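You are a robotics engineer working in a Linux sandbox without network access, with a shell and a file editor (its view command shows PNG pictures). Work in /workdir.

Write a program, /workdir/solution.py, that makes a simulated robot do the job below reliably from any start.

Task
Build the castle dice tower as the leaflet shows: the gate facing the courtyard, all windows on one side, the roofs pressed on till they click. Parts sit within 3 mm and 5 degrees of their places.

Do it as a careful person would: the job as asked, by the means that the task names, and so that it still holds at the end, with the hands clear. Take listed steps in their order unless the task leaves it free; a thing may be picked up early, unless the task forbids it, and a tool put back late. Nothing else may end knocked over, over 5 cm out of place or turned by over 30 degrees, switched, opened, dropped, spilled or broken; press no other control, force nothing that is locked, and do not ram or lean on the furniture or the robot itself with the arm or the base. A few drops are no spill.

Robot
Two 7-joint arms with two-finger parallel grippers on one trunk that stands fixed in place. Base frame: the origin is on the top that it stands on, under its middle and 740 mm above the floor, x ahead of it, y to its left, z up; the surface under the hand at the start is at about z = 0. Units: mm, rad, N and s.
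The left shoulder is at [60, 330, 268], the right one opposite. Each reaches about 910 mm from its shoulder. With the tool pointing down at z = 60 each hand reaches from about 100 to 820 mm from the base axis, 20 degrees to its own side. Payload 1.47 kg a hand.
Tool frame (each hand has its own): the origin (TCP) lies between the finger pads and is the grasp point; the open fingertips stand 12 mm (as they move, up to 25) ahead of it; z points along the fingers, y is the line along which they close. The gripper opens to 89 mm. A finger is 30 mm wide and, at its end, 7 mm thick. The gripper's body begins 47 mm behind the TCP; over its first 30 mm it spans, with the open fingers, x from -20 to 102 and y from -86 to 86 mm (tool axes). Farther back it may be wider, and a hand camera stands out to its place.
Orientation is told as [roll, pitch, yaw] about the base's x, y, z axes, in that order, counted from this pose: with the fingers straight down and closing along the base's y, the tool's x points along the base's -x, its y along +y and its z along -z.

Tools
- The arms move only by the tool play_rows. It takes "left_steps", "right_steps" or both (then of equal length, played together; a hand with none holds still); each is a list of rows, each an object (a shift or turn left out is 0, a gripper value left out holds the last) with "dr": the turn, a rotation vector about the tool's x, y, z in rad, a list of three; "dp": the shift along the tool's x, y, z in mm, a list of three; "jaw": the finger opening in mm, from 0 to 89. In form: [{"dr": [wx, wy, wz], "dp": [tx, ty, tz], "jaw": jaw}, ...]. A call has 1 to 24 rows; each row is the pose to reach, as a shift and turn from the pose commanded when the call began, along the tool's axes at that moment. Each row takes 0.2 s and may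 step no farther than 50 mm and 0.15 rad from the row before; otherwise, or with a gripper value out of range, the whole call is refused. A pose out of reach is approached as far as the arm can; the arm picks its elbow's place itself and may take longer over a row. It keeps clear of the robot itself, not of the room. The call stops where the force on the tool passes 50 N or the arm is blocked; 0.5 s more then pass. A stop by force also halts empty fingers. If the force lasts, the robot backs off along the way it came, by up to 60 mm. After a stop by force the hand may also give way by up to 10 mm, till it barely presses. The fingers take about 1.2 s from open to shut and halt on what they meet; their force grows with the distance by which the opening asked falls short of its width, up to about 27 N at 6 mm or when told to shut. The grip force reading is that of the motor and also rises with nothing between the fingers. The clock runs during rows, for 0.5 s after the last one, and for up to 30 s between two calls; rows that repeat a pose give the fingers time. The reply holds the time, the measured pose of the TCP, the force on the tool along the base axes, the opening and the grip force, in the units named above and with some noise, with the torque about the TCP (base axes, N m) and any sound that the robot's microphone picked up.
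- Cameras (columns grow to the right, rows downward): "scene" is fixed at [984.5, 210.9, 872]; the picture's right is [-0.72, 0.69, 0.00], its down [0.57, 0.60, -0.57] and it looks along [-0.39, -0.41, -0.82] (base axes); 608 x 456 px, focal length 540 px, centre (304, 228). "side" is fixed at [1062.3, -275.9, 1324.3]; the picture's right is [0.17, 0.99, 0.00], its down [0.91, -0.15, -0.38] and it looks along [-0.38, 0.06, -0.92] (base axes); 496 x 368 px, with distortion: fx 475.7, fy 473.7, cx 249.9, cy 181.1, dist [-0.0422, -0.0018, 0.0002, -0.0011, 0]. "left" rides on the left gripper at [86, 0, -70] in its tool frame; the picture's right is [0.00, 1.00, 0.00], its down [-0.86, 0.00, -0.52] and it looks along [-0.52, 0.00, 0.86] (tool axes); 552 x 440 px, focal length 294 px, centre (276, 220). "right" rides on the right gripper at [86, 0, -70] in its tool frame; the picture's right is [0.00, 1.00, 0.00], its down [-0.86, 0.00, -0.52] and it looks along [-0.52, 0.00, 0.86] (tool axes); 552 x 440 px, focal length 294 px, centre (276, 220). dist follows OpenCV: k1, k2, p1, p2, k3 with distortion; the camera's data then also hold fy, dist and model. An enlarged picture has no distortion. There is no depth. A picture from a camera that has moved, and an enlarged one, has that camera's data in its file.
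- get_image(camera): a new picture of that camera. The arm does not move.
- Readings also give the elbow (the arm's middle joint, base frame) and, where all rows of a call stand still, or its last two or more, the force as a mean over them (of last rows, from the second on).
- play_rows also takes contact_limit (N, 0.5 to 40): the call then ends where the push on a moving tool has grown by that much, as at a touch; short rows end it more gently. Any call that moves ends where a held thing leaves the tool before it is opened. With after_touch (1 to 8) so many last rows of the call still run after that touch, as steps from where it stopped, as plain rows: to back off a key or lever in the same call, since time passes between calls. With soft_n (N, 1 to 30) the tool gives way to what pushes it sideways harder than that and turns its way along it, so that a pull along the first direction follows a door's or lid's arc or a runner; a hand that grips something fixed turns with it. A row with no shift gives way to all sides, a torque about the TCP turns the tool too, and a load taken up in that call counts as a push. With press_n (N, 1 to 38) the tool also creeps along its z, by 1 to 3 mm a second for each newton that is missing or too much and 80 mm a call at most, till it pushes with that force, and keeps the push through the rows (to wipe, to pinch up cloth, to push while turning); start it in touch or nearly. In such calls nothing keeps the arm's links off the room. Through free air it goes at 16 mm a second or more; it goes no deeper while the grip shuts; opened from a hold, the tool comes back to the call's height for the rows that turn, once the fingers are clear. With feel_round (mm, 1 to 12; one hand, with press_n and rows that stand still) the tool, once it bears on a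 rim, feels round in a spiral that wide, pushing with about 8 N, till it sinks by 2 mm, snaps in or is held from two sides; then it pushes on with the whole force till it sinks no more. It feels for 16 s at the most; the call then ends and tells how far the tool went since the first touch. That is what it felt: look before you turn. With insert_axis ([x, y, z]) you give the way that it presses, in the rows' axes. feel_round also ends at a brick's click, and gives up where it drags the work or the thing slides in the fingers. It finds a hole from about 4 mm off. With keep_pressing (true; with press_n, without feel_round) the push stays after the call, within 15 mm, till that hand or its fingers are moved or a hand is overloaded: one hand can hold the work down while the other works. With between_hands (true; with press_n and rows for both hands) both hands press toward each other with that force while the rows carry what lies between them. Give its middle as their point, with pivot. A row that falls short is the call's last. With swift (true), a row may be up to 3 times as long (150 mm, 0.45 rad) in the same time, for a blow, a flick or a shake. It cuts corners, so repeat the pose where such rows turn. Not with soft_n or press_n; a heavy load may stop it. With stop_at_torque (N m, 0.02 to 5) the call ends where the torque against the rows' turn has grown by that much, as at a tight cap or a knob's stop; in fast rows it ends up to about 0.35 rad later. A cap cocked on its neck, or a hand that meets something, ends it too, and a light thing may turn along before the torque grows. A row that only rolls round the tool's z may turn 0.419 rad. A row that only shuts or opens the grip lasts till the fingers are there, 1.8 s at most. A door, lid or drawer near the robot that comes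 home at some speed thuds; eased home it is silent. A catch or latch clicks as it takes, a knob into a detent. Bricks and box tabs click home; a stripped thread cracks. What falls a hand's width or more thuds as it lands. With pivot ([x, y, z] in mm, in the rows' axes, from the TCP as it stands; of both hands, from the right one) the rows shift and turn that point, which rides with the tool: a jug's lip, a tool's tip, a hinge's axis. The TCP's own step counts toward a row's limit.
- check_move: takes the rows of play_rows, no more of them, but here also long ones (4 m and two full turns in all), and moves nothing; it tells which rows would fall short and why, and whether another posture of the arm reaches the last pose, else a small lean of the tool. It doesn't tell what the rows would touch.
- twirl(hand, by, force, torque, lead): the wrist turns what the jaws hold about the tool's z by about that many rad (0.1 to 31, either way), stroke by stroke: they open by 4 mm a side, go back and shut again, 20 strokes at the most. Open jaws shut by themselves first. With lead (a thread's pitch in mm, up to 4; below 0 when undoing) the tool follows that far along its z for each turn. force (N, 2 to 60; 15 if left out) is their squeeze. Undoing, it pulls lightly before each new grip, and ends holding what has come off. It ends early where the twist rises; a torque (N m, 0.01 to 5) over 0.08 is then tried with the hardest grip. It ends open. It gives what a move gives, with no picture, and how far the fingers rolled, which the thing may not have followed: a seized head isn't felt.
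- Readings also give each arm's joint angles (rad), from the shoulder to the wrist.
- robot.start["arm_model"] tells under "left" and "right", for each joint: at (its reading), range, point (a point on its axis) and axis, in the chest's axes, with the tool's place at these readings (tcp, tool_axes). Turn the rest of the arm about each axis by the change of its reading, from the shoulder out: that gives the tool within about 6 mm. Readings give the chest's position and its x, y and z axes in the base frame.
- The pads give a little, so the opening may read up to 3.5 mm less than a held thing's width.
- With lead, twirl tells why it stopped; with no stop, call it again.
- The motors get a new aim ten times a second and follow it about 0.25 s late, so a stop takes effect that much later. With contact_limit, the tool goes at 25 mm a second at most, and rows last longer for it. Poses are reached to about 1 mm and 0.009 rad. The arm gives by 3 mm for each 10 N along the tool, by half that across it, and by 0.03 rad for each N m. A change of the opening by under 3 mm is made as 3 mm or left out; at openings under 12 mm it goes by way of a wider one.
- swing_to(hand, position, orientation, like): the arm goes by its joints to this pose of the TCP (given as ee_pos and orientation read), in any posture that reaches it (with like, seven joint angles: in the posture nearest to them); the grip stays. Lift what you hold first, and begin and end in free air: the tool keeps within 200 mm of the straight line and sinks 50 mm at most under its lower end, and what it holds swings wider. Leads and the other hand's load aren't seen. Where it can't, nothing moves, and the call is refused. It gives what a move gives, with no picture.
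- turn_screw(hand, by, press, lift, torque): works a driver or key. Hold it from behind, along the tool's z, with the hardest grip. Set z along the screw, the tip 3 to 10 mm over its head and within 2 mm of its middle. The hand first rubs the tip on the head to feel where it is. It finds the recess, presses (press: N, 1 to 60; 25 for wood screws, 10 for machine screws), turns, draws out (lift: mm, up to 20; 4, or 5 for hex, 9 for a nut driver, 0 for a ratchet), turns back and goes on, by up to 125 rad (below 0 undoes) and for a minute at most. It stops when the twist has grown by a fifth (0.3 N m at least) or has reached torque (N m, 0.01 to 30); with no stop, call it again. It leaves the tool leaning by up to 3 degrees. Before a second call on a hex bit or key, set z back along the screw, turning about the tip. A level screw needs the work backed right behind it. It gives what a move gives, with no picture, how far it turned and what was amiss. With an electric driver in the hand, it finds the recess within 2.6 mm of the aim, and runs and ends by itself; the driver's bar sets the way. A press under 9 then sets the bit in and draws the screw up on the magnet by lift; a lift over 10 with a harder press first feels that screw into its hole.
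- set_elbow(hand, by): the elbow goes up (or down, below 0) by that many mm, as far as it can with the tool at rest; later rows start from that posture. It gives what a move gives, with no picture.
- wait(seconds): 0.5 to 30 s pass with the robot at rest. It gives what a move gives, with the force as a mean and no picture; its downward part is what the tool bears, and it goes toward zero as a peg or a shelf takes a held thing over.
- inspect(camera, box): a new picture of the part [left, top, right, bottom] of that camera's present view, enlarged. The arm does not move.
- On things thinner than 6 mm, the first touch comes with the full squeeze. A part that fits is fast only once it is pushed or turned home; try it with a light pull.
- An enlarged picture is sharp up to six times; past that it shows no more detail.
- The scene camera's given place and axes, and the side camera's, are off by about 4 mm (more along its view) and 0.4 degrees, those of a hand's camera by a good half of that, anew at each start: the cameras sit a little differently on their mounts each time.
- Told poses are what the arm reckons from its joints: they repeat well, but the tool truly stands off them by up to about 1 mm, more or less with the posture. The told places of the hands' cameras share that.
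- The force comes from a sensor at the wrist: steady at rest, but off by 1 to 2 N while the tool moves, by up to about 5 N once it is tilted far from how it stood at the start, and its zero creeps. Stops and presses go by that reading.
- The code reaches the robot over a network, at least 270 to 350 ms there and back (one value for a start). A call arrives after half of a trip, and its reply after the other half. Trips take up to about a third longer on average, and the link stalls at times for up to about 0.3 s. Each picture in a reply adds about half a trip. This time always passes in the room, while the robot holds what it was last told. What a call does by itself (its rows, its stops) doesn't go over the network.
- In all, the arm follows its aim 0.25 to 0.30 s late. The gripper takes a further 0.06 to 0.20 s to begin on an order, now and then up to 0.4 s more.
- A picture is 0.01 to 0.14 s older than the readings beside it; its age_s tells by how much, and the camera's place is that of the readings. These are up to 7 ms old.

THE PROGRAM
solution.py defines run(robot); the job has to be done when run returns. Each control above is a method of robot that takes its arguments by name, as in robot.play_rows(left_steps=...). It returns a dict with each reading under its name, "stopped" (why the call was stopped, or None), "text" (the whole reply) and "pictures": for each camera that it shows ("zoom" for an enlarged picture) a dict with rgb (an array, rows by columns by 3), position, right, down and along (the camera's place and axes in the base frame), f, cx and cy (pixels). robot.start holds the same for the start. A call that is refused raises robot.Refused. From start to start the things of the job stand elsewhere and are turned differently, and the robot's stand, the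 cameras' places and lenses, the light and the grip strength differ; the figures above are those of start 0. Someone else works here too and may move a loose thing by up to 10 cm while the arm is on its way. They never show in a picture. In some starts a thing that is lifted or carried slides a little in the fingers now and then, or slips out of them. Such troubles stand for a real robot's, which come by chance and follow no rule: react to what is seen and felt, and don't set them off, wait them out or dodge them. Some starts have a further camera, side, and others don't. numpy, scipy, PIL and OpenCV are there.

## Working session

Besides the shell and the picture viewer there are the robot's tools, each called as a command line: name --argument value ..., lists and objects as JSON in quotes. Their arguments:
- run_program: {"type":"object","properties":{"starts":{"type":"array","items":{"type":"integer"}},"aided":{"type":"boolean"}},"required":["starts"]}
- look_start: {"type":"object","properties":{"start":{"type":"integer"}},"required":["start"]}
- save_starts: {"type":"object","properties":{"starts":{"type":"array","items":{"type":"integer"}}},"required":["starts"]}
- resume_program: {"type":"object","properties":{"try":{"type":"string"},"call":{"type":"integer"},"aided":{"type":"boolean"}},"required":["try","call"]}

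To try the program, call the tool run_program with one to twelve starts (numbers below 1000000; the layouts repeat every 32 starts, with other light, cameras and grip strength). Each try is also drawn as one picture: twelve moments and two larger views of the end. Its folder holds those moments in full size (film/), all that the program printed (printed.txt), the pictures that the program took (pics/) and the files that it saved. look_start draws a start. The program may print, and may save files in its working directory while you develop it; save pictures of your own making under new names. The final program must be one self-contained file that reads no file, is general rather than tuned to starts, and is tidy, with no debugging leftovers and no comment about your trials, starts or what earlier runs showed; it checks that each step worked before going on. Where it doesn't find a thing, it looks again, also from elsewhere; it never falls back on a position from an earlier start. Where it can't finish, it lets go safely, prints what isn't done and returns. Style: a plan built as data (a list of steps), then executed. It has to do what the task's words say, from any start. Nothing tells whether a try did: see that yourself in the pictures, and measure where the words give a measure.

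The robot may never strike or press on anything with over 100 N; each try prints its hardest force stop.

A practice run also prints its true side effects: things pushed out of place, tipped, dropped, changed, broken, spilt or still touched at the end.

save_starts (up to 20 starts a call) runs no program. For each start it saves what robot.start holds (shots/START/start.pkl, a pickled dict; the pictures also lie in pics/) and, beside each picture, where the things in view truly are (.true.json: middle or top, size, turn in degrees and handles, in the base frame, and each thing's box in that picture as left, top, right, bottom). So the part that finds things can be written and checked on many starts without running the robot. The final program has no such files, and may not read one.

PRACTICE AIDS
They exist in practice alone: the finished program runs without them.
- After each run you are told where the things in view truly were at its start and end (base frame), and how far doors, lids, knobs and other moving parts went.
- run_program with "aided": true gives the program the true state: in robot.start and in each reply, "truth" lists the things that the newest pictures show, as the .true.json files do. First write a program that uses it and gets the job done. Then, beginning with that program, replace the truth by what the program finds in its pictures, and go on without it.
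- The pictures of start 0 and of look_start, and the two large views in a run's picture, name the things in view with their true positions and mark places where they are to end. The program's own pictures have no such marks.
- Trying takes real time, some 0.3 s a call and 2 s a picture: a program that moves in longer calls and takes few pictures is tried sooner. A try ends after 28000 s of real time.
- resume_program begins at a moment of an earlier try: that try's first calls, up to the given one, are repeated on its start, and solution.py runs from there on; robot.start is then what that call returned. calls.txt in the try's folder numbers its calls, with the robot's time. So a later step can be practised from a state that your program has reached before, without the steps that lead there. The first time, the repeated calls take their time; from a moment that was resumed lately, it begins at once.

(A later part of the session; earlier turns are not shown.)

```bash
cd /workdir && cat src/d_arm.py src/e_planner.py
```

```text
# ------------------------------------------------------------------ arms

TURN_STEP = 0.5 * DEG  # rows take effect in steps of this angle and of 1 mm
MOUNT = frame((86, 0, -70.5), pitch=-31.15 * DEG) @ frame(yaw=np.pi / 2)  # a hand's camera in the tool's frame


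def chain_of_balls(start, end, radius):
    """Rows [x, y, z, radius] of balls that fill a rod."""
    count = int(norm(np.subtract(end, start)) / radius) + 2
    return np.c_[np.linspace(start, end, count), np.full(count, radius)]


def carried(poses, balls):
    """The balls as each of the poses carries them."""
    centres = balls[:, :3] @ poses[:, :3, :3].transpose(0, 2, 1) + poses[:, None, :3, 3]
    return np.dstack([centres, np.broadcast_to(balls[:, 3], centres.shape[:2])])


@lru_cache(None)
def hand_balls(opening):
    """Balls in the tool's frame that fill the gripper and its camera."""
    y, tip = opening / 2, fingertip(opening)
    half = [(x, y + 3.5, tip - back, 3.5) for x in np.linspace(-12.5, 12.5, 6) for back in np.arange(3.5, 40, 5)]
    half += [(x, y + out, tip, 0) for x in (-16, 16) for out in (0, 7)]
    half += [(x, y + 8.5, tip - back, 5.5) for x in (-5, 5) for back in (17.5, 25, 33, 41)]
    half += [(x, y + out, tip - back, 13) for x in (-6, 6) for out, back in ((13, 50), (28, 60))]
    half += [(0, y / 2 + 32, -64, 19), (0, 24, -72, 27), (0, 14, -102, 40)]
    body = [(0, 0, -72, 27), (0, 0, -140, 42), (-45, 0, -100, 23), (93, 0, -81, 25), (65, 0, -112, 20)]
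    return np.r_[half, np.array(half) * (1, -1, 1, 1), body]


class Balls:
    """Stands in for a shape where only clearances count."""

    def __init__(self, balls):
        self.centres, self.radii = balls[:, :3], balls[:, 3]
        self.corners = np.r_[self.centres - self.radii[:, None], self.centres + self.radii[:, None]]

    def distance(self, points):
        return (cdist(points, self.centres) - self.radii).min(1)


class Chain:
    """The joints of one arm; works on many postures at once."""

    def __init__(self, model, chest):
        self.limits = np.array(model["range"], float)
        undo, points, axes = chest, [], []
        for point, axis, reading in zip(model["point"], model["axis"], model["at"]):
            axis = np.array(axis) / norm(axis)
            points.append(apply(undo, point))
            axes.append(undo[:3, :3] @ axis)
            undo = undo @ frame(point) @ from_vector(np.r_[0, 0, 0, -reading * axis]) @ inv(frame(point))
        self.points, self.axes = np.array(points), np.array(axes)
        self.home = undo @ axes_pose(model["tcp"], model["tool_axes"])
        self.twists = np.zeros((7, 4, 4))
        self.twists[:, :3, :3] = [np.cross(np.eye(3), axis) for axis in axes]
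        self.twists[:, :3, 3] = np.cross(points, axes)
        forearm = points[4] + axes[4] * ((points[3] - points[4]) @ axes[4])
        bend = points[6] - 97 * self.home[:3, 2]
        self.balls = [(1, chain_of_balls((points[0] + points[2]) / 2, points[2], 75)),
                      (3, chain_of_balls(points[3], forearm, 62)),
                      (4, chain_of_balls(forearm, points[4], 55)),
                      (5, chain_of_balls(points[5], bend, 55)),
                      (5, chain_of_balls(bend, points[6], 45))]

    def links(self, joints):
        angles = np.atleast_2d(joints)[..., None, None]
        links = np.eye(4) + np.sin(angles) * self.twists + (1 - np.cos(angles)) * (self.twists @ self.twists)
        for k in range(1, 7):
            links[:, k] = links[:, k - 1] @ links[:, k]
        return links

    def tools(self, joints):
        return self.links(joints)[:, 6] @ self.home

    def body(self, joints):
        links = self.links(joints)
        return np.concatenate([carried(links[:, k], balls) for k, balls in self.balls], axis=1)

    def solve(self, tools, seed=None):
        """Elbow-up postures for these poses of the tool, and how far each keeps off limits and stretched joints."""
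        def turn_left(now):
            return Rotation.from_matrix(tools[:, :3, :3] @ now[:, :3, :3].transpose(0, 2, 1)).as_rotvec()

        joints = np.tile([0, 0.4, 0, 1.7, 0, 1.04, 0] if seed is None else seed, (len(tools), 1)).astype(float)
        if seed is None:
            wrist = tools[:, :3, 3] - 247 * tools[:, :3, 2] - self.points[0]
            joints[:, 0] = np.arctan2(wrist[:, 1], wrist[:, 0]) * self.axes[0, 2]
            left = self.tools(joints)[:, :3, :3].transpose(0, 2, 1) @ tools[:, :3, :3]
            roll = np.arctan2(left[:, 1, 0] - left[:, 0, 1], left[:, 0, 0] + left[:, 1, 1])
            joints[:, 6] = roll * (self.axes[6] @ self.home[:3, 2])
        free = [0, 1, 3, 4, 5, 6]
        for _ in range(20):
            links = self.links(joints)
            now = links[:, 6] @ self.home
            error = np.c_[tools[:, :3, 3] - now[:, :3, 3], 200 * turn_left(now)]
            if np.abs(error).max() < 0.05:
                break
            axes = np.einsum("nkij,kj->nki", links[..., :3, :3], self.axes)
            points = np.einsum("nkij,kj->nki", links[..., :3, :3], self.points) + links[..., :3, 3]
            gain = np.dstack([np.cross(axes, now[:, None, :3, 3] - points), 200 * axes])[:, free]
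            step = np.linalg.solve(gain @ gain.transpose(0, 2, 1) + 25 * np.eye(6), gain @ error[..., None])[..., 0]
            joints[:, free] += step / np.maximum(1, np.abs(step).max(1, keepdims=True) / 0.4)
        if seed is None:
            joints[:, 6] = (joints[:, 6] + np.pi) % (2 * np.pi) - np.pi
        leeway = np.c_[joints - self.limits[:, 0], self.limits[:, 1] - joints,
                       1.25 - np.abs(joints[:, 3] - 1.8), np.abs(joints[:, 5]) - 0.05]
        return joints, np.where(norm(error, axis=1) < 0.5, leeway.min(1), -1)


class Arm:
    """One arm with its gripper and camera. Both arms share the dict of the newest readings."""

    def __init__(self, robot, side, readings):
        self.robot, self.side, self.readings = robot, side, readings
        self.chain = Chain(robot.start["arm_model"][side], axes_pose(readings["chest position"], readings["chest axes"]))
        picture = robot.start["pictures"][side]
        mount = calibrate(picture, self.opening, MOUNT)
        self.mount = mount.pose if mount.quality > 0.6 else inv(self.tool) @ camera_pose(picture)
        self.lens = View(picture)
        self.rest = frame((330, np.sign(self.chain.points[0, 1]) * 500, 330), np.pi) @ DOWN
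        self.settled = True
        self.clicks = 0  # how many were heard during its moves
        self.twin = []  # the room that the other arm takes up while it is parked
        self.load = self.grip = self.origin = None  # what it holds, how, and where it took it from
        self.goal = self.rest
        self.shunned = []  # goals at which something went wrong

    @property
    def tool(self):
        return frame(self.readings[f"{self.side}_ee_pos"], *self.readings[f"{self.side}_orientation"][::-1]) @ DOWN

    @property
    def joints(self):
        return np.array(self.readings[f"{self.side}_joint angles"], float)

    @property
    def opening(self):
        return self.readings[f"{self.side}_opening"]

    @property
    def resting(self):
        return apart(self.tool, self.rest) < 30

    def bulk(self, joints, opening):
        """The room that the other arm has to leave to this one in a posture, as a shape and its pose."""
        hand = carried(self.chain.tools(joints), hand_balls(round(opening)))[0]
        balls = np.r_[hand, self.chain.body(joints)[0]]
        balls[:, 3] *= np.where(balls[:, 3] > 15, 1.3, 1)
        return Balls(balls), np.eye(4)

    def parked_bulk(self):
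        joints, _ = self.chain.solve(self.rest[None])
        return [self.bulk(joints, 89), (column_shape(), frame(self.chain.points[0] * (1, 1, 0)))]

    def note(self, reply, may_stop=False):
        self.readings.update(reply)
        self.settled = False
        self.clicks += "snap" in reply["text"]
        if self.load:
            self.load.pose = self.tool @ inv(self.grip.hold)
            if abs(self.opening - self.grip.width) > 2.5:
                lost, self.load = self.load, None
                lost.known = False
                raise Trouble(f"the {lost.kind} slipped out of the fingers")
        if reply["stopped"] and not may_stop:
            raise Trouble(f"the {self.side} arm was stopped: {reply['stopped']}")
        return reply

    def play(self, rows, **options):
        return self.note(self.robot.play_rows(**{f"{self.side}_steps": rows}, **options), "contact_limit" in options)

    def jaw(self, opening):
        self.play([{"jaw": float(np.clip(opening, 0, 89))}])

    def glide(self, goal, pace=35.0, point=(0, 0, 0), jaw=None, **options):
        """Goes straight to the goal at `pace` mm a row; `point`, in the tool's frame, arrives most exactly."""
        move = inv(self.tool) @ goal
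        wanted = to_vector(move)[3:]
        turns = (np.round(wanted / TURN_STEP) + list(product((-1, 0, 1), (-1, 0, 1), (0,)))) * TURN_STEP
        shifts = apply(move, point) - Rotation.from_rotvec(turns).apply(np.array(point, float))
        best = np.argmin(norm(shifts - np.round(shifts), axis=1) ** 2 + (30 * norm(turns - wanted, axis=1)) ** 2)
        shift, turn = np.round(shifts[best]), turns[best]
        count = int(np.clip(np.ceil(max(norm(shift) / pace, norm(turn) / 0.13)), 1, 22))
        shares = np.minimum(np.arange(1, count + 3) / count, 1)
        rows = [{"dp": (share * shift).tolist(), "dr": (share * turn).tolist()} for share in shares]
        if jaw is not None:
            rows[0]["jaw"] = float(np.clip(jaw, 0, 89))
        return self.play(rows, **options)

    def carry(self, pose, pace=5.0, force=4.0):
        """Brings what the hand holds straight to the pose; tells whether it got there without a touch."""
        point = inv(self.grip.hold)[:3, 3]
        return not self.glide(pose @ self.grip.hold, pace, point, contact_limit=force)["stopped"]

    def aim(self, pose, within=0.5):
        """Like `carry`, but corrects what is left over."""
        for _ in range(3):
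            if not self.carry(pose):
                return False
            if apart(self.load.pose, pose) < within:
                break
        return True

    def holds_at(self, pose):
        """Notes where the held part is seen to be."""
        self.load.pose, self.grip = pose, replace(self.grip, hold=inv(pose) @ self.tool)

    def bear_down(self, rows, force, **options):
        """Plays the rows while the tool presses straight down."""
        if lean(self.tool @ DOWN) > 0.12:
            options["insert_axis"] = (-self.tool[2, :3]).tolist()
        self.play(rows, press_n=force, **options)

    def swing(self, joints, halvings=3):
        """Goes by its joints to the posture; a swing that is refused is made in two halves."""
        goal = self.chain.tools(joints)[0]
        orientation = Rotation.from_matrix((goal @ DOWN)[:3, :3]).as_euler("xyz")
        try:
            self.note(self.robot.swing_to(hand=self.side, position=goal[:3, 3].tolist(),
                                          orientation=orientation.tolist(), like=joints.tolist()))
        except self.robot.Refused:
            if not halvings:
                raise
            self.swing((self.joints + joints) / 2, halvings - 1)
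            self.swing(joints, halvings - 1)

    def look(self, points=None):
        """A picture from the hand's camera at rest, enlarged round the points."""
        if not self.settled:
            self.note(self.robot.wait(seconds=0.5))
            self.settled = True
        self.lens.pose = self.tool @ self.mount
        if points is None:
            picture = self.robot.get_image(camera=self.side)["pictures"][self.side]
        else:
            picture = self.robot.inspect(camera=self.side, box=self.lens.box_round(points))["pictures"]["zoom"]
        return View(picture, self.lens.pose, self.lens.mat)


# ------------------------------------------------------------------ planning of grips and ways

HOVER = 55.0  # height from which a hand goes straight down to a part
RELEASE = 4.0  # how far each finger opens to let go
MEETING_HEIGHT = 250.0  # where one hand passes a part to the other


def clearance(balls, solids):
    """For each set of balls, how far it keeps off the table and the solids, up to 30 mm."""
    centres, radii = balls[..., :3], balls[..., 3]
    gaps = np.minimum(centres[..., 2] - radii, 30.0)
    low, high = (centres - radii[..., None]).min(1), (centres + radii[..., None]).max(1)
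    for shape, pose in solids:
        corners = apply(pose, shape.corners)
        first, last = corners.min(0) - 30, corners.max(0) + 30
        sets = np.flatnonzero(((high > first) & (low < last)).all(1))
        reach = radii[sets, :, None]
        row, column = np.nonzero(((centres[sets] + reach > first) & (centres[sets] - reach < last)).all(2))
        near = sets[row], column
        if len(row):
            gaps[near] = np.minimum(gaps[near], shape.distance(apply(inv(pose), centres[near])) - radii[near])
    return gaps.min(1)


def wrists(tools):
    return tools[:, :3, 3] - 247 * tools[:, :3, 2]


def within_reason(tools):
    """Which poses of the tool have the wrist off the table and, unless high up, the fingers about level."""
    return ((np.abs(tools[:, 2, 1]) < 0.25) | (tools[:, 2, 3] > MEETING_HEIGHT)) & (wrists(tools)[:, 2] > 70)


def posture_costs(arm, tools, opening, solids, least=1.0):
    """How awkward each pose of the tool is to come straight down to; infinite where that cannot be done."""
    solids = solids + arm.twin
    costs, gaps = np.full(len(tools), np.inf), np.full(len(tools), -np.inf)
    left = np.flatnonzero(within_reason(tools) & (norm(wrists(tools) - arm.chain.points[0], axis=1) < 730))
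    if len(left):
        gaps[left] = clearance(carried(tools[left], hand_balls(opening)), solids)
        left = np.flatnonzero(gaps > least)
    if len(left):
        joints, leeway = arm.chain.solve(tools[left])
        above, leeway_above = arm.chain.solve(frame(HOVER * UP) @ tools[left])
        room = clearance(arm.chain.body(joints), solids)
        gaps[left] = np.minimum(gaps[left], clearance(carried(frame(20 * UP) @ tools[left], hand_balls(opening)), solids))
        strain = ramp(np.abs(joints[:, 6]), 2.0, 3.0) + ramp(joints[:, 3], 1.2, 0.7) + ramp(np.abs(joints[:, 5]), 0.6, 0.2)
        cost = 0.5 * strain + 0.5 * ramp(gaps[left], 5, 0) + ramp(room, 30, 0) + 0.1 * np.abs(joints[:, 4])
        for goal in arm.shunned:
            near = norm(tools[left, :3, 3] + HOVER * UP - goal[:3, 3], axis=1) < 35
            cost += near * ((tools[left, :3, :3] * goal[:3, :3]).sum((1, 2)) > 2.7)
        usable = (np.minimum(leeway, leeway_above) > 0.2) & (np.abs(above - joints).max(1) < 0.6)
        costs[left] = np.where(usable & (room > 0) & (gaps[left] > least), cost, np.inf)
    return costs


@dataclass(frozen=True, eq=False)
class Grip:
    hold: np.ndarray  # the tool in the part's frame
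    width: float
    slack: float  # the room for each finger as it comes down
    cost: float
    dig: float = 0.0  # how much deeper the fingertips go in the end, to the ground itself
    felt: bool = False  # whether a touch has told how deep the part sits in the fingers

    @property
    def opening(self):
        return self.width + 2 * self.slack


@lru_cache(None)
def grips(shape):
    """The ways to hold a part, the plainest first."""
    found = []
    for pinch, width, depths, offsets, cost in shape.pinches:
        for angle, flip, depth, offset, slack in product(np.arange(-120, 121, 7.5), (0, np.pi), depths, offsets, (6, 3)):
            hold = pinch @ frame(pitch=angle * DEG) @ frame(yaw=flip) @ DOWN
            hold = hold @ frame((offset, 0, depth - fingertip(width)))
            extra = abs(angle) / 30 + abs(offset) / 12 + 0.2 * (depth != depths[0]) + 0.4 * (slack < 6)
            found.append(Grip(hold, width, slack, cost + extra))
    return sorted(found, key=lambda grip: grip.cost)


@lru_cache(None)
def nips(shape):
    """The ways to hold a flat part by its edges, the plainest first."""
    found = [Grip(nip @ frame(yaw=flip) @ DOWN @ frame((0, 0, -fingertip(width))), width, slack, cost + (slack < 5), 3.0)
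             for (nip, width, cost), flip, slack in product(shape.nips, (0, np.pi), (5, 2.5))]
    return sorted(found, key=lambda grip: grip.cost)


def equal_turns(shape):
    """The turns about its z that leave a part as it was."""
    count = 1 if shape.ramp is not None else shape.turns or 24
    return [frame(yaw=2 * np.pi * k / count) for k in range(count)]


def grip_costs(arm, some, poses, solids, letting_go):
    """Posture costs for each of some grips at each pose of the part."""
    costs = np.zeros((len(some), len(poses)))
    openings = np.array([grip.width + 2 * RELEASE if letting_go else grip.opening for grip in some])
    for opening in np.unique(openings):
        holds = np.array([grip.hold for grip, wide in zip(some, openings) if wide == opening])
        tools = (np.array(poses) @ holds[:, None]).reshape(-1, 4, 4)
        costs[openings == opening] = posture_costs(arm, tools, opening, solids).reshape(len(holds), -1)
    return costs


@dataclass
class Transfer:
    cost: float
    arm: Arm
    grip: Grip
    source: np.ndarray
    goal: int  # which of the goals
    end: np.ndarray  # that goal


def transfers(arms, some, sources, goals, solids):
    """The ways to bring a part from one of its equal poses to a goal with one of some grips."""
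    some = [grip for grip in some if within_reason(sources @ grip.hold).any() and within_reason(goals @ grip.hold).any()]
    for arm in arms:
        taking = grip_costs(arm, some, sources, solids, letting_go=False)
        able = np.flatnonzero(np.isfinite(taking.min(1)))
        for k, placing in zip(able, grip_costs(arm, [some[k] for k in able], goals, solids, letting_go=True)):
            cost = some[k].cost + taking[k].min() + 0.3 * arm.resting
            for goal in np.flatnonzero(np.isfinite(placing)):
                yield Transfer(cost + placing[goal], arm, some[k], sources[taking[k].argmin()], goal, goals[goal])


def best_transfer(arms, shape, pose, goals, solids, onward=None, holds=grips):
    """The best way to bring a part to one of the goals in one grip, or None.

    With `onward`, a second grip has to lead from that goal to one of these poses.
    """
    sources, goals = pose @ np.array(equal_turns(shape)), np.reshape(goals, (-1, 4, 4))
    ways, further = [], np.full(len(goals), 0.0 if onward is None else np.inf)
    best, done, every = None, 0, holds(shape)
    while done < len(every) and not (best and best.cost < every[done].cost + 0.6):
        some = every[done:done + done // 2 + 4]
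        done += len(some)
        ways += transfers(arms, some, sources, goals, solids)
        if onward is not None:
            for way in transfers(arms, some, np.array(onward), goals, solids):
                further[way.goal] = min(further[way.goal], way.cost)
        best = min((way for way in ways if np.isfinite(further[way.goal])),
                   key=lambda way: way.cost + further[way.goal], default=None)
    return best


def best_handover(arms, shape, pose, goals, solids):
    """Two transfers for a flat part: one hand nips it and holds it upright in the air, the other takes it on."""
    spots = product((430, 520), (-120, 0, 120), (MEETING_HEIGHT + 5, MEETING_HEIGHT + 70))
    meetings = np.array([frame(spot, yaw) for spot, yaw in product(spots, np.arange(0, 360, 30) * DEG)])
    some = [grip for grip in nips(shape) if grip.cost < 2]
    firsts = list(transfers(arms, some, pose @ np.array(equal_turns(shape)), meetings, solids))
    pairs = []
    for giver, taker in (arms, arms[::-1]):
        if best_transfer([taker], shape, meetings[len(meetings) // 2], goals, solids) is None:
            continue
        toward = taker.chain.points[0] - giver.chain.points[0]
        ranked = sorted((first for first in firsts if first.arm is giver),
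                        key=lambda first: first.cost - (first.end @ first.grip.hold)[:3, 2] @ toward / 500)
        for first in ranked[:12]:
            joints, _ = giver.chain.solve((first.end @ first.grip.hold)[None])
            second = best_transfer([taker], shape, first.end, goals, solids + [giver.bulk(joints, first.grip.width)])
            if second:
                pairs.append([first, second])
                break
    return min(pairs, key=lambda pair: pair[0].cost + pair[1].cost, default=None)


def routes(arm, goal, solids):
    """Clear ways to the goal, short ones first: how far to rise, and the postures to swing through."""
    balls, solids = hand_balls(round(arm.opening)), solids + arm.twin
    if arm.load:
        points = np.concatenate([np.linspace(*edge, 4) for edge in arm.load.shape.edges])
        balls = np.r_[balls, np.c_[apply(inv(arm.grip.hold), points), np.zeros(len(points))]]
    heights = np.array([0, 30, 60, 100, 150])
    lifts = np.array([frame(height * UP) for height in heights])
    starts, start_leeway = arm.chain.solve(lifts @ arm.tool, arm.joints)
    ends, end_leeway = arm.chain.solve(lifts @ goal)
    options = list(product(np.flatnonzero((start_leeway > 0.08) | (heights == 0)), np.flatnonzero(end_leeway > 0.08),
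                           (0, 0.15, 0.35, 0.6)))
    options.sort(key=lambda o: heights[o[0]] + heights[o[1]] + 500 * o[2] + 60 * bool(o[2]))
    for margin, (a, b, back) in product((14, 6), options):
        between = (starts[a] + ends[b]) / 2 - back * np.array([0, 1, 0, -0.5, 0, -0.5, 0])
        stops = [starts[a]] + [between] * bool(back) + [ends[b]]
        for first, last in zip(stops, stops[1:]):
            joints = np.linspace(first, last, int(np.abs(last - first).max() / 0.06) + 3)
            tools = arm.chain.tools(joints)
            off_line = tools[:, :3, 3] - np.linspace(tools[0, :3, 3], tools[-1, :3, 3], len(tools))
            if (norm(off_line, axis=1).max() > 170 or tools[:, 2, 3].min() < tools[[0, -1], 2, 3].min() - 35
                    or clearance(carried(tools, balls), solids).min() < margin
                    or clearance(arm.chain.body(joints), solids).min() < margin - 14):
                break
        else:
            yield heights[a], stops[1:]
```

```bash
cd /workdir && cat src/f_table.py
```

```text
# ------------------------------------------------------------------ what is on the table

GROUNDS = {"courtyard": COURT_TOP, "orange tray": TRAY_FLOOR, "white tray": TRAY_FLOOR}
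OVERVIEW = 285.0  # the tool's height for a look over the table
FAINT, DOUBTFUL, SEEN, GOOD, CERTAIN = 0.33, 0.45, 0.62, 0.72, 0.88  # qualities of a fit


@dataclass(eq=False)
class Thing:
    kind: str
    home: str  # the ground on which to look for it first
    pose: np.ndarray = None  # where it was last seen
    known: bool = False  # whether it is still taken to be there
    seat: np.ndarray = None  # its place in the courtyard's frame, once it is built in
    berth: np.ndarray = None  # where it was first seen
    clicked: bool = False

    @property
    def shape(self):
        return SHAPES[self.kind]

    @property
    def middle(self):
        return apply(self.pose, self.shape.middle)


class Table:
    """Keeps track of the things on the table and moves the arms among them."""

    def __init__(self, robot, things):
        self.robot, self.things = robot, things
        readings = dict(robot.start)
        self.arms = [Arm(robot, side, readings) for side in ("left", "right")]
        self.arms[0].twin, self.arms[1].twin = self.arms[1].parked_bulk(), self.arms[0].parked_bulk()
        self.fixtures = [(stand_shape(), np.eye(4))]
        self.leaflet = headroom_shape(), np.eye(4)
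        self.courtyard = self.all("courtyard")[0]
        self.courtyard.seat = np.eye(4)

    def all(self, kind):
        return [thing for thing in self.things if thing.kind == kind]

    def known(self, *but):
        return [thing for thing in self.things if thing.known and thing not in but]

    def built(self):
        return [thing for thing in self.things if thing.seat is not None and thing is not self.courtyard]

    def solids(self, *but):
        return [(thing.shape, thing.pose) for thing in self.known(*but)] + self.fixtures + [self.leaflet]

    def occluders(self, arm, *but):
        return self.solids(*but) + [(fingers_shape(round(arm.opening)), arm.tool)]

    def ground(self, point):
        """The level of what a loose part would stand on at the point."""
        for thing in self.known():
            if thing.kind in GROUNDS and (np.abs(apply(inv(thing.pose), point)) < thing.shape.corners.max(0))[:2].all():
                return GROUNDS[thing.kind]
        return 0.0

    def relocate(self, thing, pose):
        """Notes where a thing is; what is built on the courtyard goes with it."""
        if thing is self.courtyard:
            for part in self.built():
                part.pose = pose @ inv(thing.pose) @ part.pose
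        if thing.pose is None:
            thing.berth = pose
            if thing.shape.holder and lean(pose) < 0.2:
                self.fixtures.append((thing.shape.holder, pose))
        thing.pose, thing.known = pose, True

    # ---- getting about

    def park(self, *but):
        for arm in self.arms:
            if arm not in but and not arm.resting:
                self.move(arm, arm.rest)

    def travel(self, arm, goal):
        self.park(arm)
        self.move(arm, goal)

    def move(self, arm, goal):
        arm.goal = goal
        if norm(arm.tool[:3, 3] - goal[:3, 3]) > 15 or angle_between(arm.tool, goal) > 0.15:
            busy = [other.bulk(other.joints, other.opening) for other in self.arms if not (other is arm or other.resting)]
            rise, postures = next(routes(arm, goal, self.solids(arm.load) + busy), (0, None))
            if not postures:
                raise Trouble(f"the {arm.side} arm finds no clear way")
            if rise:
                arm.glide(shifted(arm.tool, rise * UP))
            for joints in postures:
                arm.swing(joints)
        if norm(arm.tool[:3, 3] - goal[:3, 3]) > 4 or angle_between(arm.tool, goal) > 0.03:
            arm.glide(goal)

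    def hover_over(self, point):
        """Brings a hand high above the point, with its camera looking down on it; gives that arm, or None."""
        options = []
        for arm in [arm for arm in self.arms if arm.load] or self.arms:
            outward = np.arctan2(*(point - arm.chain.points[0])[1::-1])
            turns, tilts = np.array(list(product(np.arange(-90, 91, 30) * DEG, (0, 0.25, 0.5)))).T
            tools = np.array([frame((*point[:2], 0), outward, -tilt) @ frame(OVERVIEW * UP, np.pi + turn) @ DOWN
                              for turn, tilt in zip(turns, tilts)]) @ frame((0.2 * OVERVIEW, 0, 0))
            costs = posture_costs(arm, tools, 89, self.solids(arm.load), least=20) + np.abs(turns) + 4 * tilts
            options.append((costs.min() + norm(point - arm.tool[:3, 3]) / 300, tools[costs.argmin()], arm))
        cost, tool, arm = min(options, key=lambda option: option[0])
        if not np.isfinite(cost):
            return None
        self.travel(arm, tool)
        if not arm.load and arm.opening < 80:
            arm.jaw(89)
        return arm

    # ---- finding things

    def candidates(self, view, thing, others):
        """Where the thing may be in the view, in any of the ways it can lie; the likeliest first."""
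        ground = (lambda point: 0.0) if thing.kind in GROUNDS else self.ground
        count = 4 + 3 * sum(not other.known for other in self.all(thing.kind))
        found = [result for rest in thing.shape.rests for result in search(view, thing.shape, rest, ground, others, count)]
        return sorted(found, key=lambda result: 0.03 * lean(result.pose) - result.quality)

    def is_free(self, thing, pose):
        """Whether nothing else that is known takes up the room that the thing would have."""
        points = apply(pose, [(solid.mean(0) + corner) / 2 for solid in thing.shape.solids for corner in solid])
        return thing.kind in GROUNDS or all(other.shape.distance(apply(inv(other.pose), points)).min() > -1
                                            for other in self.known(thing) if other.kind not in GROUNDS)

    def note_sighting(self, thing, pose, view, others):
        if thing.shape.ramp is not None and lean(pose) < 0.2:
            pose = storey_turn(view, thing.shape, pose, others, thing.pose if thing.known else None)
        self.relocate(thing, pose)

    def close_up(self, arm, thing, pose, others):
        """An enlarged picture of where the thing should be, and its best fit in that."""
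        view = arm.look(thing.shape.surroundings(pose, 20))
        result = lock_on(view, thing.shape, pose, 4, others)
        if result.quality < CERTAIN:
            rivals = [rival for rival in self.candidates(view, thing, others) if self.is_free(thing, rival.pose)]
            if rivals and rivals[0].quality > result.quality + 0.05:
                result = rivals[0]
        if FAINT / 2 < result.quality < GOOD:
            askew = lock_on_askew(view, thing.shape, result.pose, others)
            lowest = apply(askew.pose, thing.shape.corners)[:, 2].min() - self.ground(askew.pose[:3, 3])
            if askew.quality > max(result.quality + 0.12, GOOD) and -6 < lowest < 16:
                result = askew
        return view, result

    def take_stock(self, arm, view, kind):
        """Notes the missing things of this kind that the view shows; a doubtful one gets a closer picture."""
        wanted = [thing for thing in self.all(kind) if not thing.known]
        doubts = 2 + len(wanted)
        others = self.occluders(arm, *self.built() * (kind in GROUNDS))
        for result in self.candidates(view, wanted[0], others):
            if not wanted or result.quality < FAINT or not self.is_free(wanted[0], result.pose):
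                continue
            best_view = view
            if result.quality < CERTAIN and kind not in GROUNDS:
                doubts -= 1
                if doubts < 0:
                    break
                best_view, result = self.close_up(arm, wanted[0], result.pose, others)
            if result.quality > (DOUBTFUL if kind in GROUNDS else SEEN):
                self.note_sighting(wanted.pop(), result.pose, best_view, others)

    def is_gone(self, arm, view, thing):
        """Whether the thing ought to show in the view, and shows neither there nor in a closer picture."""
        shape, others = thing.shape, self.occluders(arm, thing)
        points = apply(thing.pose, shape.samples(apply(inv(thing.pose), view.eye), shape.radius / 10)[0])
        if (view.inside(view.project(points)) & unhidden(points, view.eye, others)).mean() < 0.65:
            return False
        if lock_on(view, shape, thing.pose, 3, others).quality > SEEN:
            return False
        return lock_on(arm.look(shape.surroundings(thing.pose, 15)), shape, thing.pose, 3, others).quality < DOUBTFUL

    def overview(self, place, things):
        """Looks down on the place for whichever of the things are missing."""
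        arm = self.hover_over(place)
        if arm:
            view = arm.look(Shape.circle(*place[:2], 0, 185))
            known = self.known()
            for thing in self.known(arm.load, *self.built()):
                thing.known = not self.is_gone(arm, view, thing)
            for kind in dict.fromkeys(thing.kind for thing in self.things if thing in things + known and not thing.known):
                self.take_stock(arm, view, kind)

    def seek(self, things, hints=()):
        """Looks at the hinted places, at the things' last places and ever farther round, till all are found."""
        places = list(hints) + [thing.middle for thing in things if thing.pose is not None and not thing.known]
        grounds = [thing for thing in self.known() if thing.kind in GROUNDS]
        places += [ground.middle for ground in sorted(grounds, key=lambda ground: ground.kind != things[0].home)]
        places += [*Shape.circle(*places[0], 130, 4), *Shape.circle(*places[0], 320, 7)]
        for k, place in enumerate(places):
            if all(thing.known for thing in things):
                return
            if all(norm((place - earlier)[:2]) > 60 for earlier in places[:k]) and place[0] > 100:
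                self.overview(place, things)
        for thing in things:
            if not thing.known:
                raise Trouble(f"the {thing.kind} cannot be found")

    def sight(self, arm, thing):
        """Measures the pose of a loose thing from close by."""
        others = self.occluders(arm, thing)
        view, result = self.close_up(arm, thing, thing.pose, others)
        if result.quality < (DOUBTFUL if thing.shape.farthest(thing.pose, result.pose) < 3 else SEEN):
            thing.known = False
            raise Trouble(f"the {thing.kind} is not where it was")
        self.note_sighting(thing, result.pose, view, others)

    def hints(self, scene, kind):
        """Where the scene camera suggests that a ground lies, with the mat round it."""
        def merit(result):
            border = SHAPES[kind].surroundings(result.pose, 30) * (1, 1, 0)
            return result.quality + 0.5 * scene.tinge("mat", border).mean()

        found = sorted(self.candidates(scene, self.all(kind)[0], []), key=merit, reverse=True)
        return [result.pose[:3, 3] for result in found[:4]] or [np.array([480.0, 0.0, 0.0])]

    def survey(self):
        """Finds the leaflet, the courtyard, the trays and the parts on them."""
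        self.park()
        scene = View(self.robot.get_image(camera="scene")["pictures"]["scene"])
        hints = {kind: self.hints(scene, kind) for kind in GROUNDS}
        tents = [find_tent([scene], shape, facing(hints["courtyard"][0])) for shape in LEAFLETS]
        shape, tent = max(zip(LEAFLETS, tents), key=lambda pair: pair[1].quality)
        self.leaflet = shape, tent.pose
        self.seek([self.courtyard], hints["courtyard"])
        views = [scene] + [arm.look() for arm in self.arms if not arm.resting]
        self.leaflet = shape, find_tent(views, shape, np.array([[*tent.pose[:2, 3], heading(tent.pose)]])).pose
        for kind in GROUNDS:
            self.seek([thing for thing in self.things if thing.home == kind], hints[kind][:1])

    def free_places(self, thing):
        """Poses on the trays in which a part can be set down for a new grip."""
        shape = thing.shape
        trays = [tray for tray in self.known(self.courtyard) if tray.kind in GROUNDS]
        grid = list(product(*[np.linspace(-1, 1, 16) * (half - shape.radius) for half in (128, 115)], (TRAY_FLOOR,)))
        spots = np.concatenate([apply(tray.pose, grid) for tray in trays])
        room = np.min([other.distance(apply(inv(pose), spots + 4 * UP)) for other, pose in self.solids(thing, *trays)], 0)
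        detour = norm(spots - self.courtyard.middle, axis=1) + 0.3 * norm(spots - thing.middle, axis=1)
        best = []
        for k in np.argsort(detour - 4 * np.minimum(room, shape.radius + 50)):
            if room[k] > shape.radius + 5 and all(norm(spots[k] - spot) > 55 for spot in best):
                best.append(spots[k])
        return [shape.stood(frame(spot, yaw) @ shifted(rest, -apply(rest, shape.middle)), TRAY_FLOOR)
                for spot, yaw, rest in product(best[:6], np.arange(0, 360, 30) * DEG, shape.steady)]
```

```bash
cd /workdir && cat src/g_builder.py
```

```text
# ------------------------------------------------------------------ building

# where to aim a round part, in turn: along and across the camera's view
ASIDES = [(0, 0), (0, 0), (1, 0), (-1, 0), (0, 1), (0, -1), (2, 0), (-2, 0), (1.3, 1.3), (-1.3, -1.3)]


@dataclass(frozen=True)
class Fitting:
    """How a part goes into or onto the one under it."""
    depth: float  # from the first touch to where it rests
    caught: float  # the depth from which it can no longer stand on the rim
    tilt: tuple = None  # degrees toward x and y with which a square part is dipped in
    force: float = 2.0


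@dataclass(frozen=True)
class Step:
    action: str
    kind: str
    on: str = None
    fitting: Fitting = None
    seats: tuple = ()  # x, y, z and heading in degrees, in the courtyard's frame


class Builder(Table):
    """Carries out the steps."""

    checked = False  # whether the castle was looked over since it was last worked on

    def work_off(self, plan):
        """Keeps at the first step that is not done, and recovers from mishaps."""
        mishaps = Counter()
        for _ in range(80):
            step = next((step for step in plan if self.left_of(step)), None)
            if step is None or mishaps[step] > 7:
                return
            self.checked = False
            if not self.attempt(getattr(self, step.action), step):
                mishaps[step] += 1
                for arm in self.arms:
                    arm.shunned.append(arm.goal)
                    self.attempt(self.let_go, arm)
                if self.built() and not any(arm.load for arm in self.arms):
                    self.attempt(self.check)

    def attempt(self, action, *arguments):
        try:
            action(*arguments)
        except (Trouble, self.robot.Refused) as trouble:
            print(f"{action.__name__}: {trouble}")
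            return False
        return True

    def left_of(self, step):
        """What a step still has to do: the empty seats, the roofs that have not clicked, or the last look."""
        if step.action == "check":
            return not self.checked
        if step.action == "press":
            return [thing for thing in self.all(step.kind) if not thing.clicked]
        taken = [thing.seat for thing in self.all(step.kind) if thing.seat is not None]
        seats = [frame(seat[:3], seat[3] * DEG) for seat in step.seats]
        return [seat for seat in seats if all(apart(seat, other) > 1 for other in taken)]

    def let_go(self, arm):
        """Sets down what the hand still holds, where it came from unless that is a tight holder, and lifts it."""
        if arm.load:
            places = self.free_places(arm.load) if arm.load.shape.holder else []
            lifted = [shifted(place, arm.grip.dig * UP) for place in places] + [arm.origin]
            costs = grip_costs(arm, [arm.grip], lifted, self.solids(arm.load), letting_go=True)[0]
            costs[-1] = 100
            self.set_down(arm, (places + [arm.origin])[np.argmin(costs + 0.005 * np.arange(len(costs)))])
        self.lift_off(arm)

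    def lift_off(self, arm):
        """Raises an empty hand if it is near anything."""
        if clearance(carried(arm.tool[None], hand_balls(round(arm.opening))), self.solids())[0] < 14:
            arm.glide(shifted(arm.tool, HOVER * UP))

    # ---- taking and putting down

    def fetch(self, step):
        """Builds one part in, or sets it down in a way that lets it be built in."""
        loose = [thing for thing in self.all(step.kind) if thing.seat is None]
        self.seek([self.courtyard] + ([thing for thing in loose if thing.known] or loose)[:1])
        thing = max((thing for thing in loose if thing.known), key=lambda thing: round(lean(thing.pose)))
        seats = [seat @ turn for seat in self.left_of(step) for turn in equal_turns(thing.shape)]
        for _ in range(4):
            ways, final = self.choose(thing, [self.courtyard.pose @ seat for seat in seats])
            if not ways:
                self.drag(thing)
                raise Trouble(f"no grip suited the {thing.kind} where it lay")
            if self.approach(thing, ways[0]):
                break
        else:
            raise Trouble(f"the {thing.kind} shows differently from each side")
        first, last = ways[0], ways[-1]
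        self.take(thing, first)
        first.arm.glide(shifted(first.arm.tool, HOVER * UP))
        if last is not first:
            self.hand_over(thing, first, last)
        if final:
            self.build_in(last.arm, step, seats[last.goal])
        else:
            self.set_down(last.arm, last.end)

    def choose(self, thing, goals):
        """The transfers to make now, and whether they end at one of the goals or only at a better place."""
        shape, solids, places = thing.shape, self.solids(thing), self.free_places(thing)
        plan = partial(best_transfer, self.arms, shape, thing.pose, solids=solids)
        if shape.nips and abs(thing.pose[2, 1]) > 0.75:
            pair = best_handover(self.arms, shape, thing.pose, goals, solids)
            if pair:
                return pair, True
            way = plan([place for place in places if apart(place, thing.pose) > 50], holds=nips)
            return [way] if way else [], False
        sides_unknown = shape.ramp is not None and lean(thing.pose) > 0.6
        way = None if sides_unknown else plan(goals)
        if way:
            return [way], True
        way = (plan([place for place in places if not sides_unknown or lean(place) < 0.2], onward=goals)
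               or plan([place for place in places if lean(place) < lean(thing.pose) - 0.5]))
        return [way] if way else [], False

    def approach(self, thing, way):
        """Brings the hand over the part and looks again; tells whether the transfer still suits."""
        arm, planned = way.arm, way.source
        if arm.opening > way.grip.opening + 3:
            arm.jaw(way.grip.opening)
        self.travel(arm, shifted(planned @ way.grip.hold, HOVER * UP))
        self.sight(arm, thing)
        way.source = min(thing.pose @ np.array(equal_turns(thing.shape)), key=partial(angle_between, planned))
        cost = posture_costs(arm, (way.source @ way.grip.hold)[None], way.grip.opening, self.solids(thing), least=0.3)
        return thing.shape.farthest(way.source, planned) < 6 and np.isfinite(cost[0])

    def take(self, thing, way):
        arm, grip = way.arm, way.grip
        tool, point = way.source @ grip.hold @ frame((0, 0, grip.dig)), (0, 0, fingertip(grip.width))
        arm.glide(shifted(tool, (HOVER - 15) * UP), point=point, jaw=grip.opening)
        if abs(arm.opening - grip.opening) > 2:
            arm.jaw(grip.opening)
        arm.glide(tool, pace=4, point=point, contact_limit=5)
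        reached = norm(arm.tool[:3, 3] - tool[:3, 3]) < 2.5
        if reached:
            arm.jaw(0)
        if not reached or abs(arm.opening - grip.width) > 1.8:
            arm.jaw(grip.opening)
            arm.glide(shifted(arm.tool, HOVER * UP))
            thing.known = False
            raise Trouble(f"the fingers did not get hold of the {thing.kind}")
        hold = inv(inv(arm.tool) @ way.source)
        centring = (inv(grip.hold) - inv(hold))[1, 3]
        arm.grip = replace(grip, hold=hold @ frame((0, -centring, 0)))
        arm.load, arm.origin = thing, way.source

    def hand_over(self, thing, first, second):
        """The first hand holds the part up, the second takes it, and the first draws back."""
        giver, taker = first.arm, second.arm
        self.travel(giver, first.end @ giver.grip.hold)
        self.measure_load(giver, giver.look(thing.shape.surroundings(thing.pose, 15)))
        second.source = thing.pose @ inv(first.end) @ second.source
        taker.jaw(second.grip.opening)
        self.move(taker, shifted(second.source @ second.grip.hold, HOVER * UP))
        self.take(thing, second)
        giver.load, taker.origin = None, thing.berth
        giver.jaw(first.grip.width + 2 * RELEASE)
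        giver.glide(giver.tool @ frame((0, 0, -80)))

    def fingertips_over(self, tip, solids):
        """Shuts the hand that best reaches the point and brings it above; gives the arm and its pose in touch."""
        tools = np.array([frame(tip, yaw, tilt) @ DOWN @ frame((0, 0, -fingertip(0)))
                          for yaw, tilt in product(np.arange(0, 360, 15) * DEG, (0, -0.2, 0.2))])
        costs = np.array([posture_costs(arm, tools, 0, solids) + arm.resting
                          + [0.3 * angle_between(arm.tool, tool) + 10 * lean(tool @ DOWN) for tool in tools]
                          for arm in self.arms])
        if not np.isfinite(costs.min()):
            raise Trouble("no hand reaches it with its fingertips")
        which, how = np.unravel_index(costs.argmin(), costs.shape)
        arm, tool = self.arms[which], tools[how]
        if arm.opening > 2:
            arm.jaw(0)
        self.travel(arm, shifted(tool, HOVER * UP))
        return arm, tool

    def drag(self, thing):
        """Draws a part toward more room, with the shut fingertips on top of it."""
        corners, solids = apply(thing.pose, thing.shape.corners), self.solids(thing)
        shifts = Shape.circle(0, 0, 0, 40, 16)
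        room = [sum(np.clip(np.min([shape.distance(apply(inv(pose), corners + share * shift + 3 * UP))
                                    for shape, pose in solids], axis=0), -5, 15).mean() for share in (0.3, 0.6, 1))
                for shift in shifts]
        thing.known = False
        arm, tool = self.fingertips_over(np.r_[thing.middle[:2], corners[:, 2].max() + 3], solids)
        arm.glide(shifted(tool, 5 * UP))
        if arm.glide(shifted(tool, -20 * UP), pace=1, contact_limit=3)["stopped"]:
            shift = shifts[np.argmax(room)] @ arm.tool[:3, :3]
            arm.bear_down([{"dp": (shift * k / 16).tolist()} for k in range(1, 17)], 4, soft_n=8)
        arm.glide(shifted(arm.tool, HOVER * UP))

    def release(self, arm):
        width, arm.load = arm.grip.width, None
        arm.jaw(width + 2 * RELEASE)
        arm.glide(shifted(arm.tool, HOVER * UP))

    def set_down(self, arm, place):
        thing = arm.load
        self.travel(arm, shifted(place, HOVER * UP) @ arm.grip.hold)
        self.measure_load(arm, arm.look(thing.shape.surroundings(thing.pose, 15)))
        if arm.aim(shifted(place, 15 * UP), within=0.5 if thing.shape.holder else 2):
            arm.carry(shifted(place, -5 * UP), pace=1, force=2)
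        self.release(arm)
        thing.pose = place

    # ---- building in

    def measure_load(self, arm, view):
        """Measures how the part sits in the fingers; that it has slid is believed only on good evidence."""
        shape, pose = arm.load.shape, arm.load.pose
        others, about = self.occluders(arm, arm.load), arm.tool @ frame((0, 0, fingertip(arm.grip.width) - 8))
        near = partial(best_start, view, shape, others=others, about=about)
        depth, twist = 0.1 if shape.turns or arm.grip.felt else 0.5, 0.012 + 2 * shape.sway
        start = near(pose, (3, 0, 0, 0, 0.02, 0))
        best = fit(view, shape, pose, (1.5, 0.3, depth, 0.004, 0.02, twist), others, about, start)
        for pitch in np.linspace(-0.32, 0.32, 9) if best.quality < 0.8 else ():
            start = near(about @ frame(pitch=pitch) @ inv(about) @ pose, (7, 0, 9, 0, 0.04, 0))
            start = near(start, (2, 0, 2, 0, 0.04, 0))
            slid = fit(view, shape, pose, (5, 0.3, 8, 0.004, 0.3, twist), others, about, start)
            slid.quality -= 0.1 + 0.008 * shape.farthest(pose, slid.pose)
            best = max(best, slid, key=lambda result: result.quality)
        if best.quality > 0.38:
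            arm.holds_at(best.pose)

    def feel_load(self, arm, mouth, fitting):
        """Takes a touch on the rim as a measure of how far from the camera the part is held."""
        pose = arm.load.pose
        height = apply(pose, arm.load.shape.corners)[:, 2].min() - mouth[2, 3]
        error = height - np.clip(height, -np.inf if fitting.tilt else -1.2, 0.3)
        ray = pose[:3, 3] - (arm.tool @ arm.mount)[:3, 3]
        if 0 < abs(error) < 8 and abs(ray[2]) > 0.35 * norm(ray):
            arm.holds_at(shifted(pose, -ray * error / ray[2]))
            arm.grip = replace(arm.grip, felt=True)

    def follow(self, arm, view, host):
        """Refits a built part that should be about where it was; tells whether it is."""
        others = self.occluders(arm, host)
        from_aside = abs(view.eye[2] - host.middle[2]) < 0.4 * norm(view.eye - host.middle)
        start = best_start(view, host.shape, host.pose, (5, 5, 1.5 * from_aside, 0, 0, 0.05), others)
        result = fit(view, host.shape, host.pose, (5, 5, 0.3, 1e-5, 1e-5, 0.1), others, start=start)
        if result.quality > DOUBTFUL:
            self.relocate(host, result.pose)
        return result.quality > DOUBTFUL

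    def target(self, host, seat, fitting):
        """The seat's pose now. A square part takes its heading from its host, any other from the courtyard."""
        pose = host.pose @ inv(host.seat) @ seat
        return pose if fitting.tilt else frame(pose[:3, 3], heading(self.courtyard.pose @ seat))

    def mouth_seen(self, arm, host, seat, fitting, height=None):
        """Looks at the held part and its host together; gives the pose in which it would just touch."""
        thing = arm.load
        for _ in range(3):
            mouth = shifted(self.target(host, seat, fitting), fitting.depth * UP)
            if height:
                arm.carry(shifted(mouth, height * UP))
            view = arm.look(np.r_[thing.shape.surroundings(thing.pose, 6), Shape.circle(*mouth[:3, 3], 40)])
            self.measure_load(arm, view)
            if self.follow(arm, view, host):
                return shifted(self.target(host, seat, fitting), fitting.depth * UP)
            arm.glide(shifted(arm.tool, HOVER * UP))
            self.courtyard.known = False
            self.seek([self.courtyard])
            self.travel(arm, shifted(self.target(host, seat, fitting), HOVER * UP) @ arm.grip.hold)
        raise Trouble(f"the {host.kind} does not show under the {thing.kind}")

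    def build_in(self, arm, step, seat):
        thing, fitting = arm.load, step.fitting
        host = min(self.all(step.on), key=lambda host: apart(host.seat, seat))
        self.travel(arm, shifted(self.target(host, seat, fitting), HOVER * UP) @ arm.grip.hold)
        for attempt in range(4 if fitting.tilt else len(ASIDES)):
            for height in (None,) if fitting.tilt else (8,) if attempt else (22, 8):
                mouth = self.mouth_seen(arm, host, seat, fitting, height)
            if (self.dip_in if fitting.tilt else self.drop_in)(arm, mouth, fitting, attempt):
                break
            self.feel_load(arm, mouth, fitting)
            arm.glide(shifted(arm.tool, (45 if fitting.tilt else 8) * UP), pace=8)
        else:
            raise Trouble(f"the {thing.kind} does not go into its place")
        self.release(arm)
        self.confirm(arm, thing, host, seat, fitting)

    def dip_in(self, arm, mouth, fitting, attempt):
        """Dips a square part's low corner into the socket, slides it till it drops in and sets it upright."""
        side = (-1) ** (len(self.built()) + attempt)
        along, across = side * DEG * np.array(fitting.tilt)
        start = mouth @ frame((-1.5 * side, -1.5 * side, 0), pitch=along, roll=-across)
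        if not (arm.carry(shifted(start, 20 * UP)) and arm.aim(shifted(start, 7 * UP), within=0.7)):
            return False
        arm.carry(shifted(start, -8 * UP), pace=1, force=fitting.force)
        for slides in range(5):
            if mouth[2, 3] - arm.load.pose[2, 3] > fitting.caught:
                break
            if slides == 4 or arm.load.pose[2, 3] > mouth[2, 3] + 3.5:
                return False
            shift = np.round((inv(arm.tool) @ mouth)[:3, :3] @ (side, side, 0))
            arm.bear_down([{"dp": [0, 0, 0]}] + [{"dp": shift.tolist()}] * 5, 3)
        turn = to_vector(inv(arm.tool) @ mouth @ arm.grip.hold)[3:]
        arm.bear_down([{"dr": (turn * min(1, k / 6)).tolist()} for k in range(1, 11)], 4,
                      pivot=inv(arm.grip.hold)[:3, 3].tolist())
        return mouth[2, 3] - arm.load.pose[2, 3] > 3

    def drop_in(self, arm, mouth, fitting, attempt):
        """Lowers a round part straight onto its peg or into its hole; later attempts aim a little aside."""
        away = heading(arm.tool @ arm.mount @ frame(pitch=-np.pi / 2))
        aside = apply(frame(yaw=away), (*ASIDES[attempt], 0))
        if not arm.aim(shifted(mouth, aside + 4 * UP)):
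            return False
        arm.carry(shifted(mouth, aside - (fitting.depth + 4) * UP), pace=1, force=fitting.force)
        return mouth[2, 3] - arm.load.pose[2, 3] > fitting.caught

    def confirm(self, arm, thing, host, seat, fitting):
        """Looks whether the part sits in its seat, and counts it as built in if so."""
        thing.pose = self.target(host, seat, fitting)
        view = arm.look(thing.shape.surroundings(thing.pose, 22))
        self.follow(arm, view, host)
        target, others = self.target(host, seat, fitting), self.occluders(arm, thing)
        start = best_start(view, thing.shape, target, (3, 3, 0, *[1.5 * thing.shape.sway] * 2, 0.1 * bool(thing.shape.turns)), others)
        result = fit(view, thing.shape, target, (3, 3, 0.3, *[0.004 + thing.shape.sway] * 2, 0.1), others, start=start)
        shift, turn = np.split(to_vector(inv(target) @ result.pose), 2)
        thing.pose, thing.known = result.pose, result.quality > DOUBTFUL
        if not thing.known or norm(shift) > 2.8 or abs(turn[2]) * bool(thing.shape.turns) > 4 * DEG:
            raise Trouble(f"the {thing.kind} does not sit right")
        thing.seat, thing.pose = seat, frame((*result.pose[:2, 3], target[2, 3]), heading(result.pose))

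    def press(self, step):
        """Presses one roof home with the shut fingers, harder each time, till it clicks."""
        roof = self.left_of(step)[0]
        tip = apply(roof.pose, roof.shape.corners[:, 2].max() * UP)
        arm, tool = self.fingertips_over(tip, self.solids(*self.all(step.kind)))
        clicks = arm.clicks
        for force in (20, 28, 36):
            arm.glide(shifted(tool, 4 * UP))
            if not arm.glide(shifted(tool, -8 * UP), pace=1, contact_limit=3)["stopped"]:
                break
            arm.bear_down([{}] * 6, force)
            arm.glide(shifted(arm.tool, 15 * UP))
            roof.clicked = arm.clicks > clicks
            if roof.clicked:
                break
        if not roof.clicked:
            raise Trouble("the roof did not click")

    def check(self, step=None):
        """Looks the castle over; a part that has left its seat counts as loose again."""
        self.seek([self.courtyard])
        arm = self.hover_over(self.courtyard.middle)
        if arm is None:
            raise Trouble("no hand gets above the castle")
        view = arm.look(np.concatenate([apply(part.pose, part.shape.corners) for part in [self.courtyard] + self.built()]))
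        if not self.follow(arm, view, self.courtyard):
            self.courtyard.known = False
            raise Trouble("the courtyard is not where it was")
        for part in sorted(self.built(), key=lambda part: -part.seat[2, 3]):
            if self.is_gone(arm, view, part):
                print(f"check: a {part.kind} has left its seat")
                part.seat, part.known, part.clicked = None, False, False
        self.checked = True


# ------------------------------------------------------------------ the leaflet's plan

FLOOR = COURT_TOP - SOCKET_DEPTH
STOREY = Fitting(SOCKET_DEPTH, caught=1.8, tilt=(2, 2))
POLE = Fitting(14, caught=4)

PLAN = [
    Step("fetch", "pillar", "courtyard", Fitting(SOCKET_DEPTH, caught=2.5, tilt=(4, 4)),
         ((PILLAR_X, -SIDE_Y, FLOOR, 0), (PILLAR_X, SIDE_Y, FLOOR, 0))),
    Step("fetch", "short rampart", "courtyard", Fitting(SOCKET_DEPTH, caught=2.6, tilt=(2, 4)),
         ((PILLAR_X, 0, FLOOR, 90),)),
    Step("fetch", "long rampart", "courtyard", Fitting(SOCKET_DEPTH, caught=2.8, tilt=(1.5, 4)),
         ((RAMPART_X, -SIDE_Y, FLOOR, 0), (RAMPART_X, SIDE_Y, FLOOR, 0))),
    Step("fetch", "gatehouse", "courtyard", STOREY, ((TOWER_X, 0, FLOOR, 0),)),
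    Step("fetch", "beige storey", "gatehouse", STOREY, ((TOWER_X, 0, 62, 0),)),
    Step("fetch", "purple storey", "beige storey", STOREY, ((TOWER_X, 0, 104, 0),)),
    Step("fetch", "crown", "purple storey", STOREY, ((TOWER_X, 0, 146, 0),)),
    Step("fetch", "roof", "crown", Fitting(4.8, caught=3, force=6),
         tuple((TOWER_X + x, y, 181.2, 0) for x, y in product((-PEG_XY, PEG_XY), repeat=2))),
    Step("press", "roof"),
    Step("fetch", "red pennant", "pillar", POLE, ((PILLAR_X, -SIDE_Y, 38, 0),)),
    Step("fetch", "yellow pennant", "pillar", POLE, ((PILLAR_X, SIDE_Y, 38, 0),)),
    Step("check", "castle"),
]

KIT = {  # what lies where, the larger things first
    "courtyard": ["courtyard"],
    "orange tray": ["orange tray", "purple storey", "beige storey", "gatehouse", "crown"],
    "white tray": ["white tray", *2 * ["long rampart"], "short rampart", *4 * ["roof"], *2 * ["pillar"],
                   "red pennant", "yellow pennant"],
}


def run(robot):
    builder = Builder(robot, [Thing(kind, home) for home, kinds in KIT.items() for kind in kinds])
    if builder.attempt(builder.survey):
        builder.work_off(PLAN)
    builder.attempt(builder.park)
    undone = [f"{step.action} {step.kind}" for step in PLAN if builder.left_of(step)]
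    print("Not done: " + ", ".join(undone) if undone else "The castle is built.")
```

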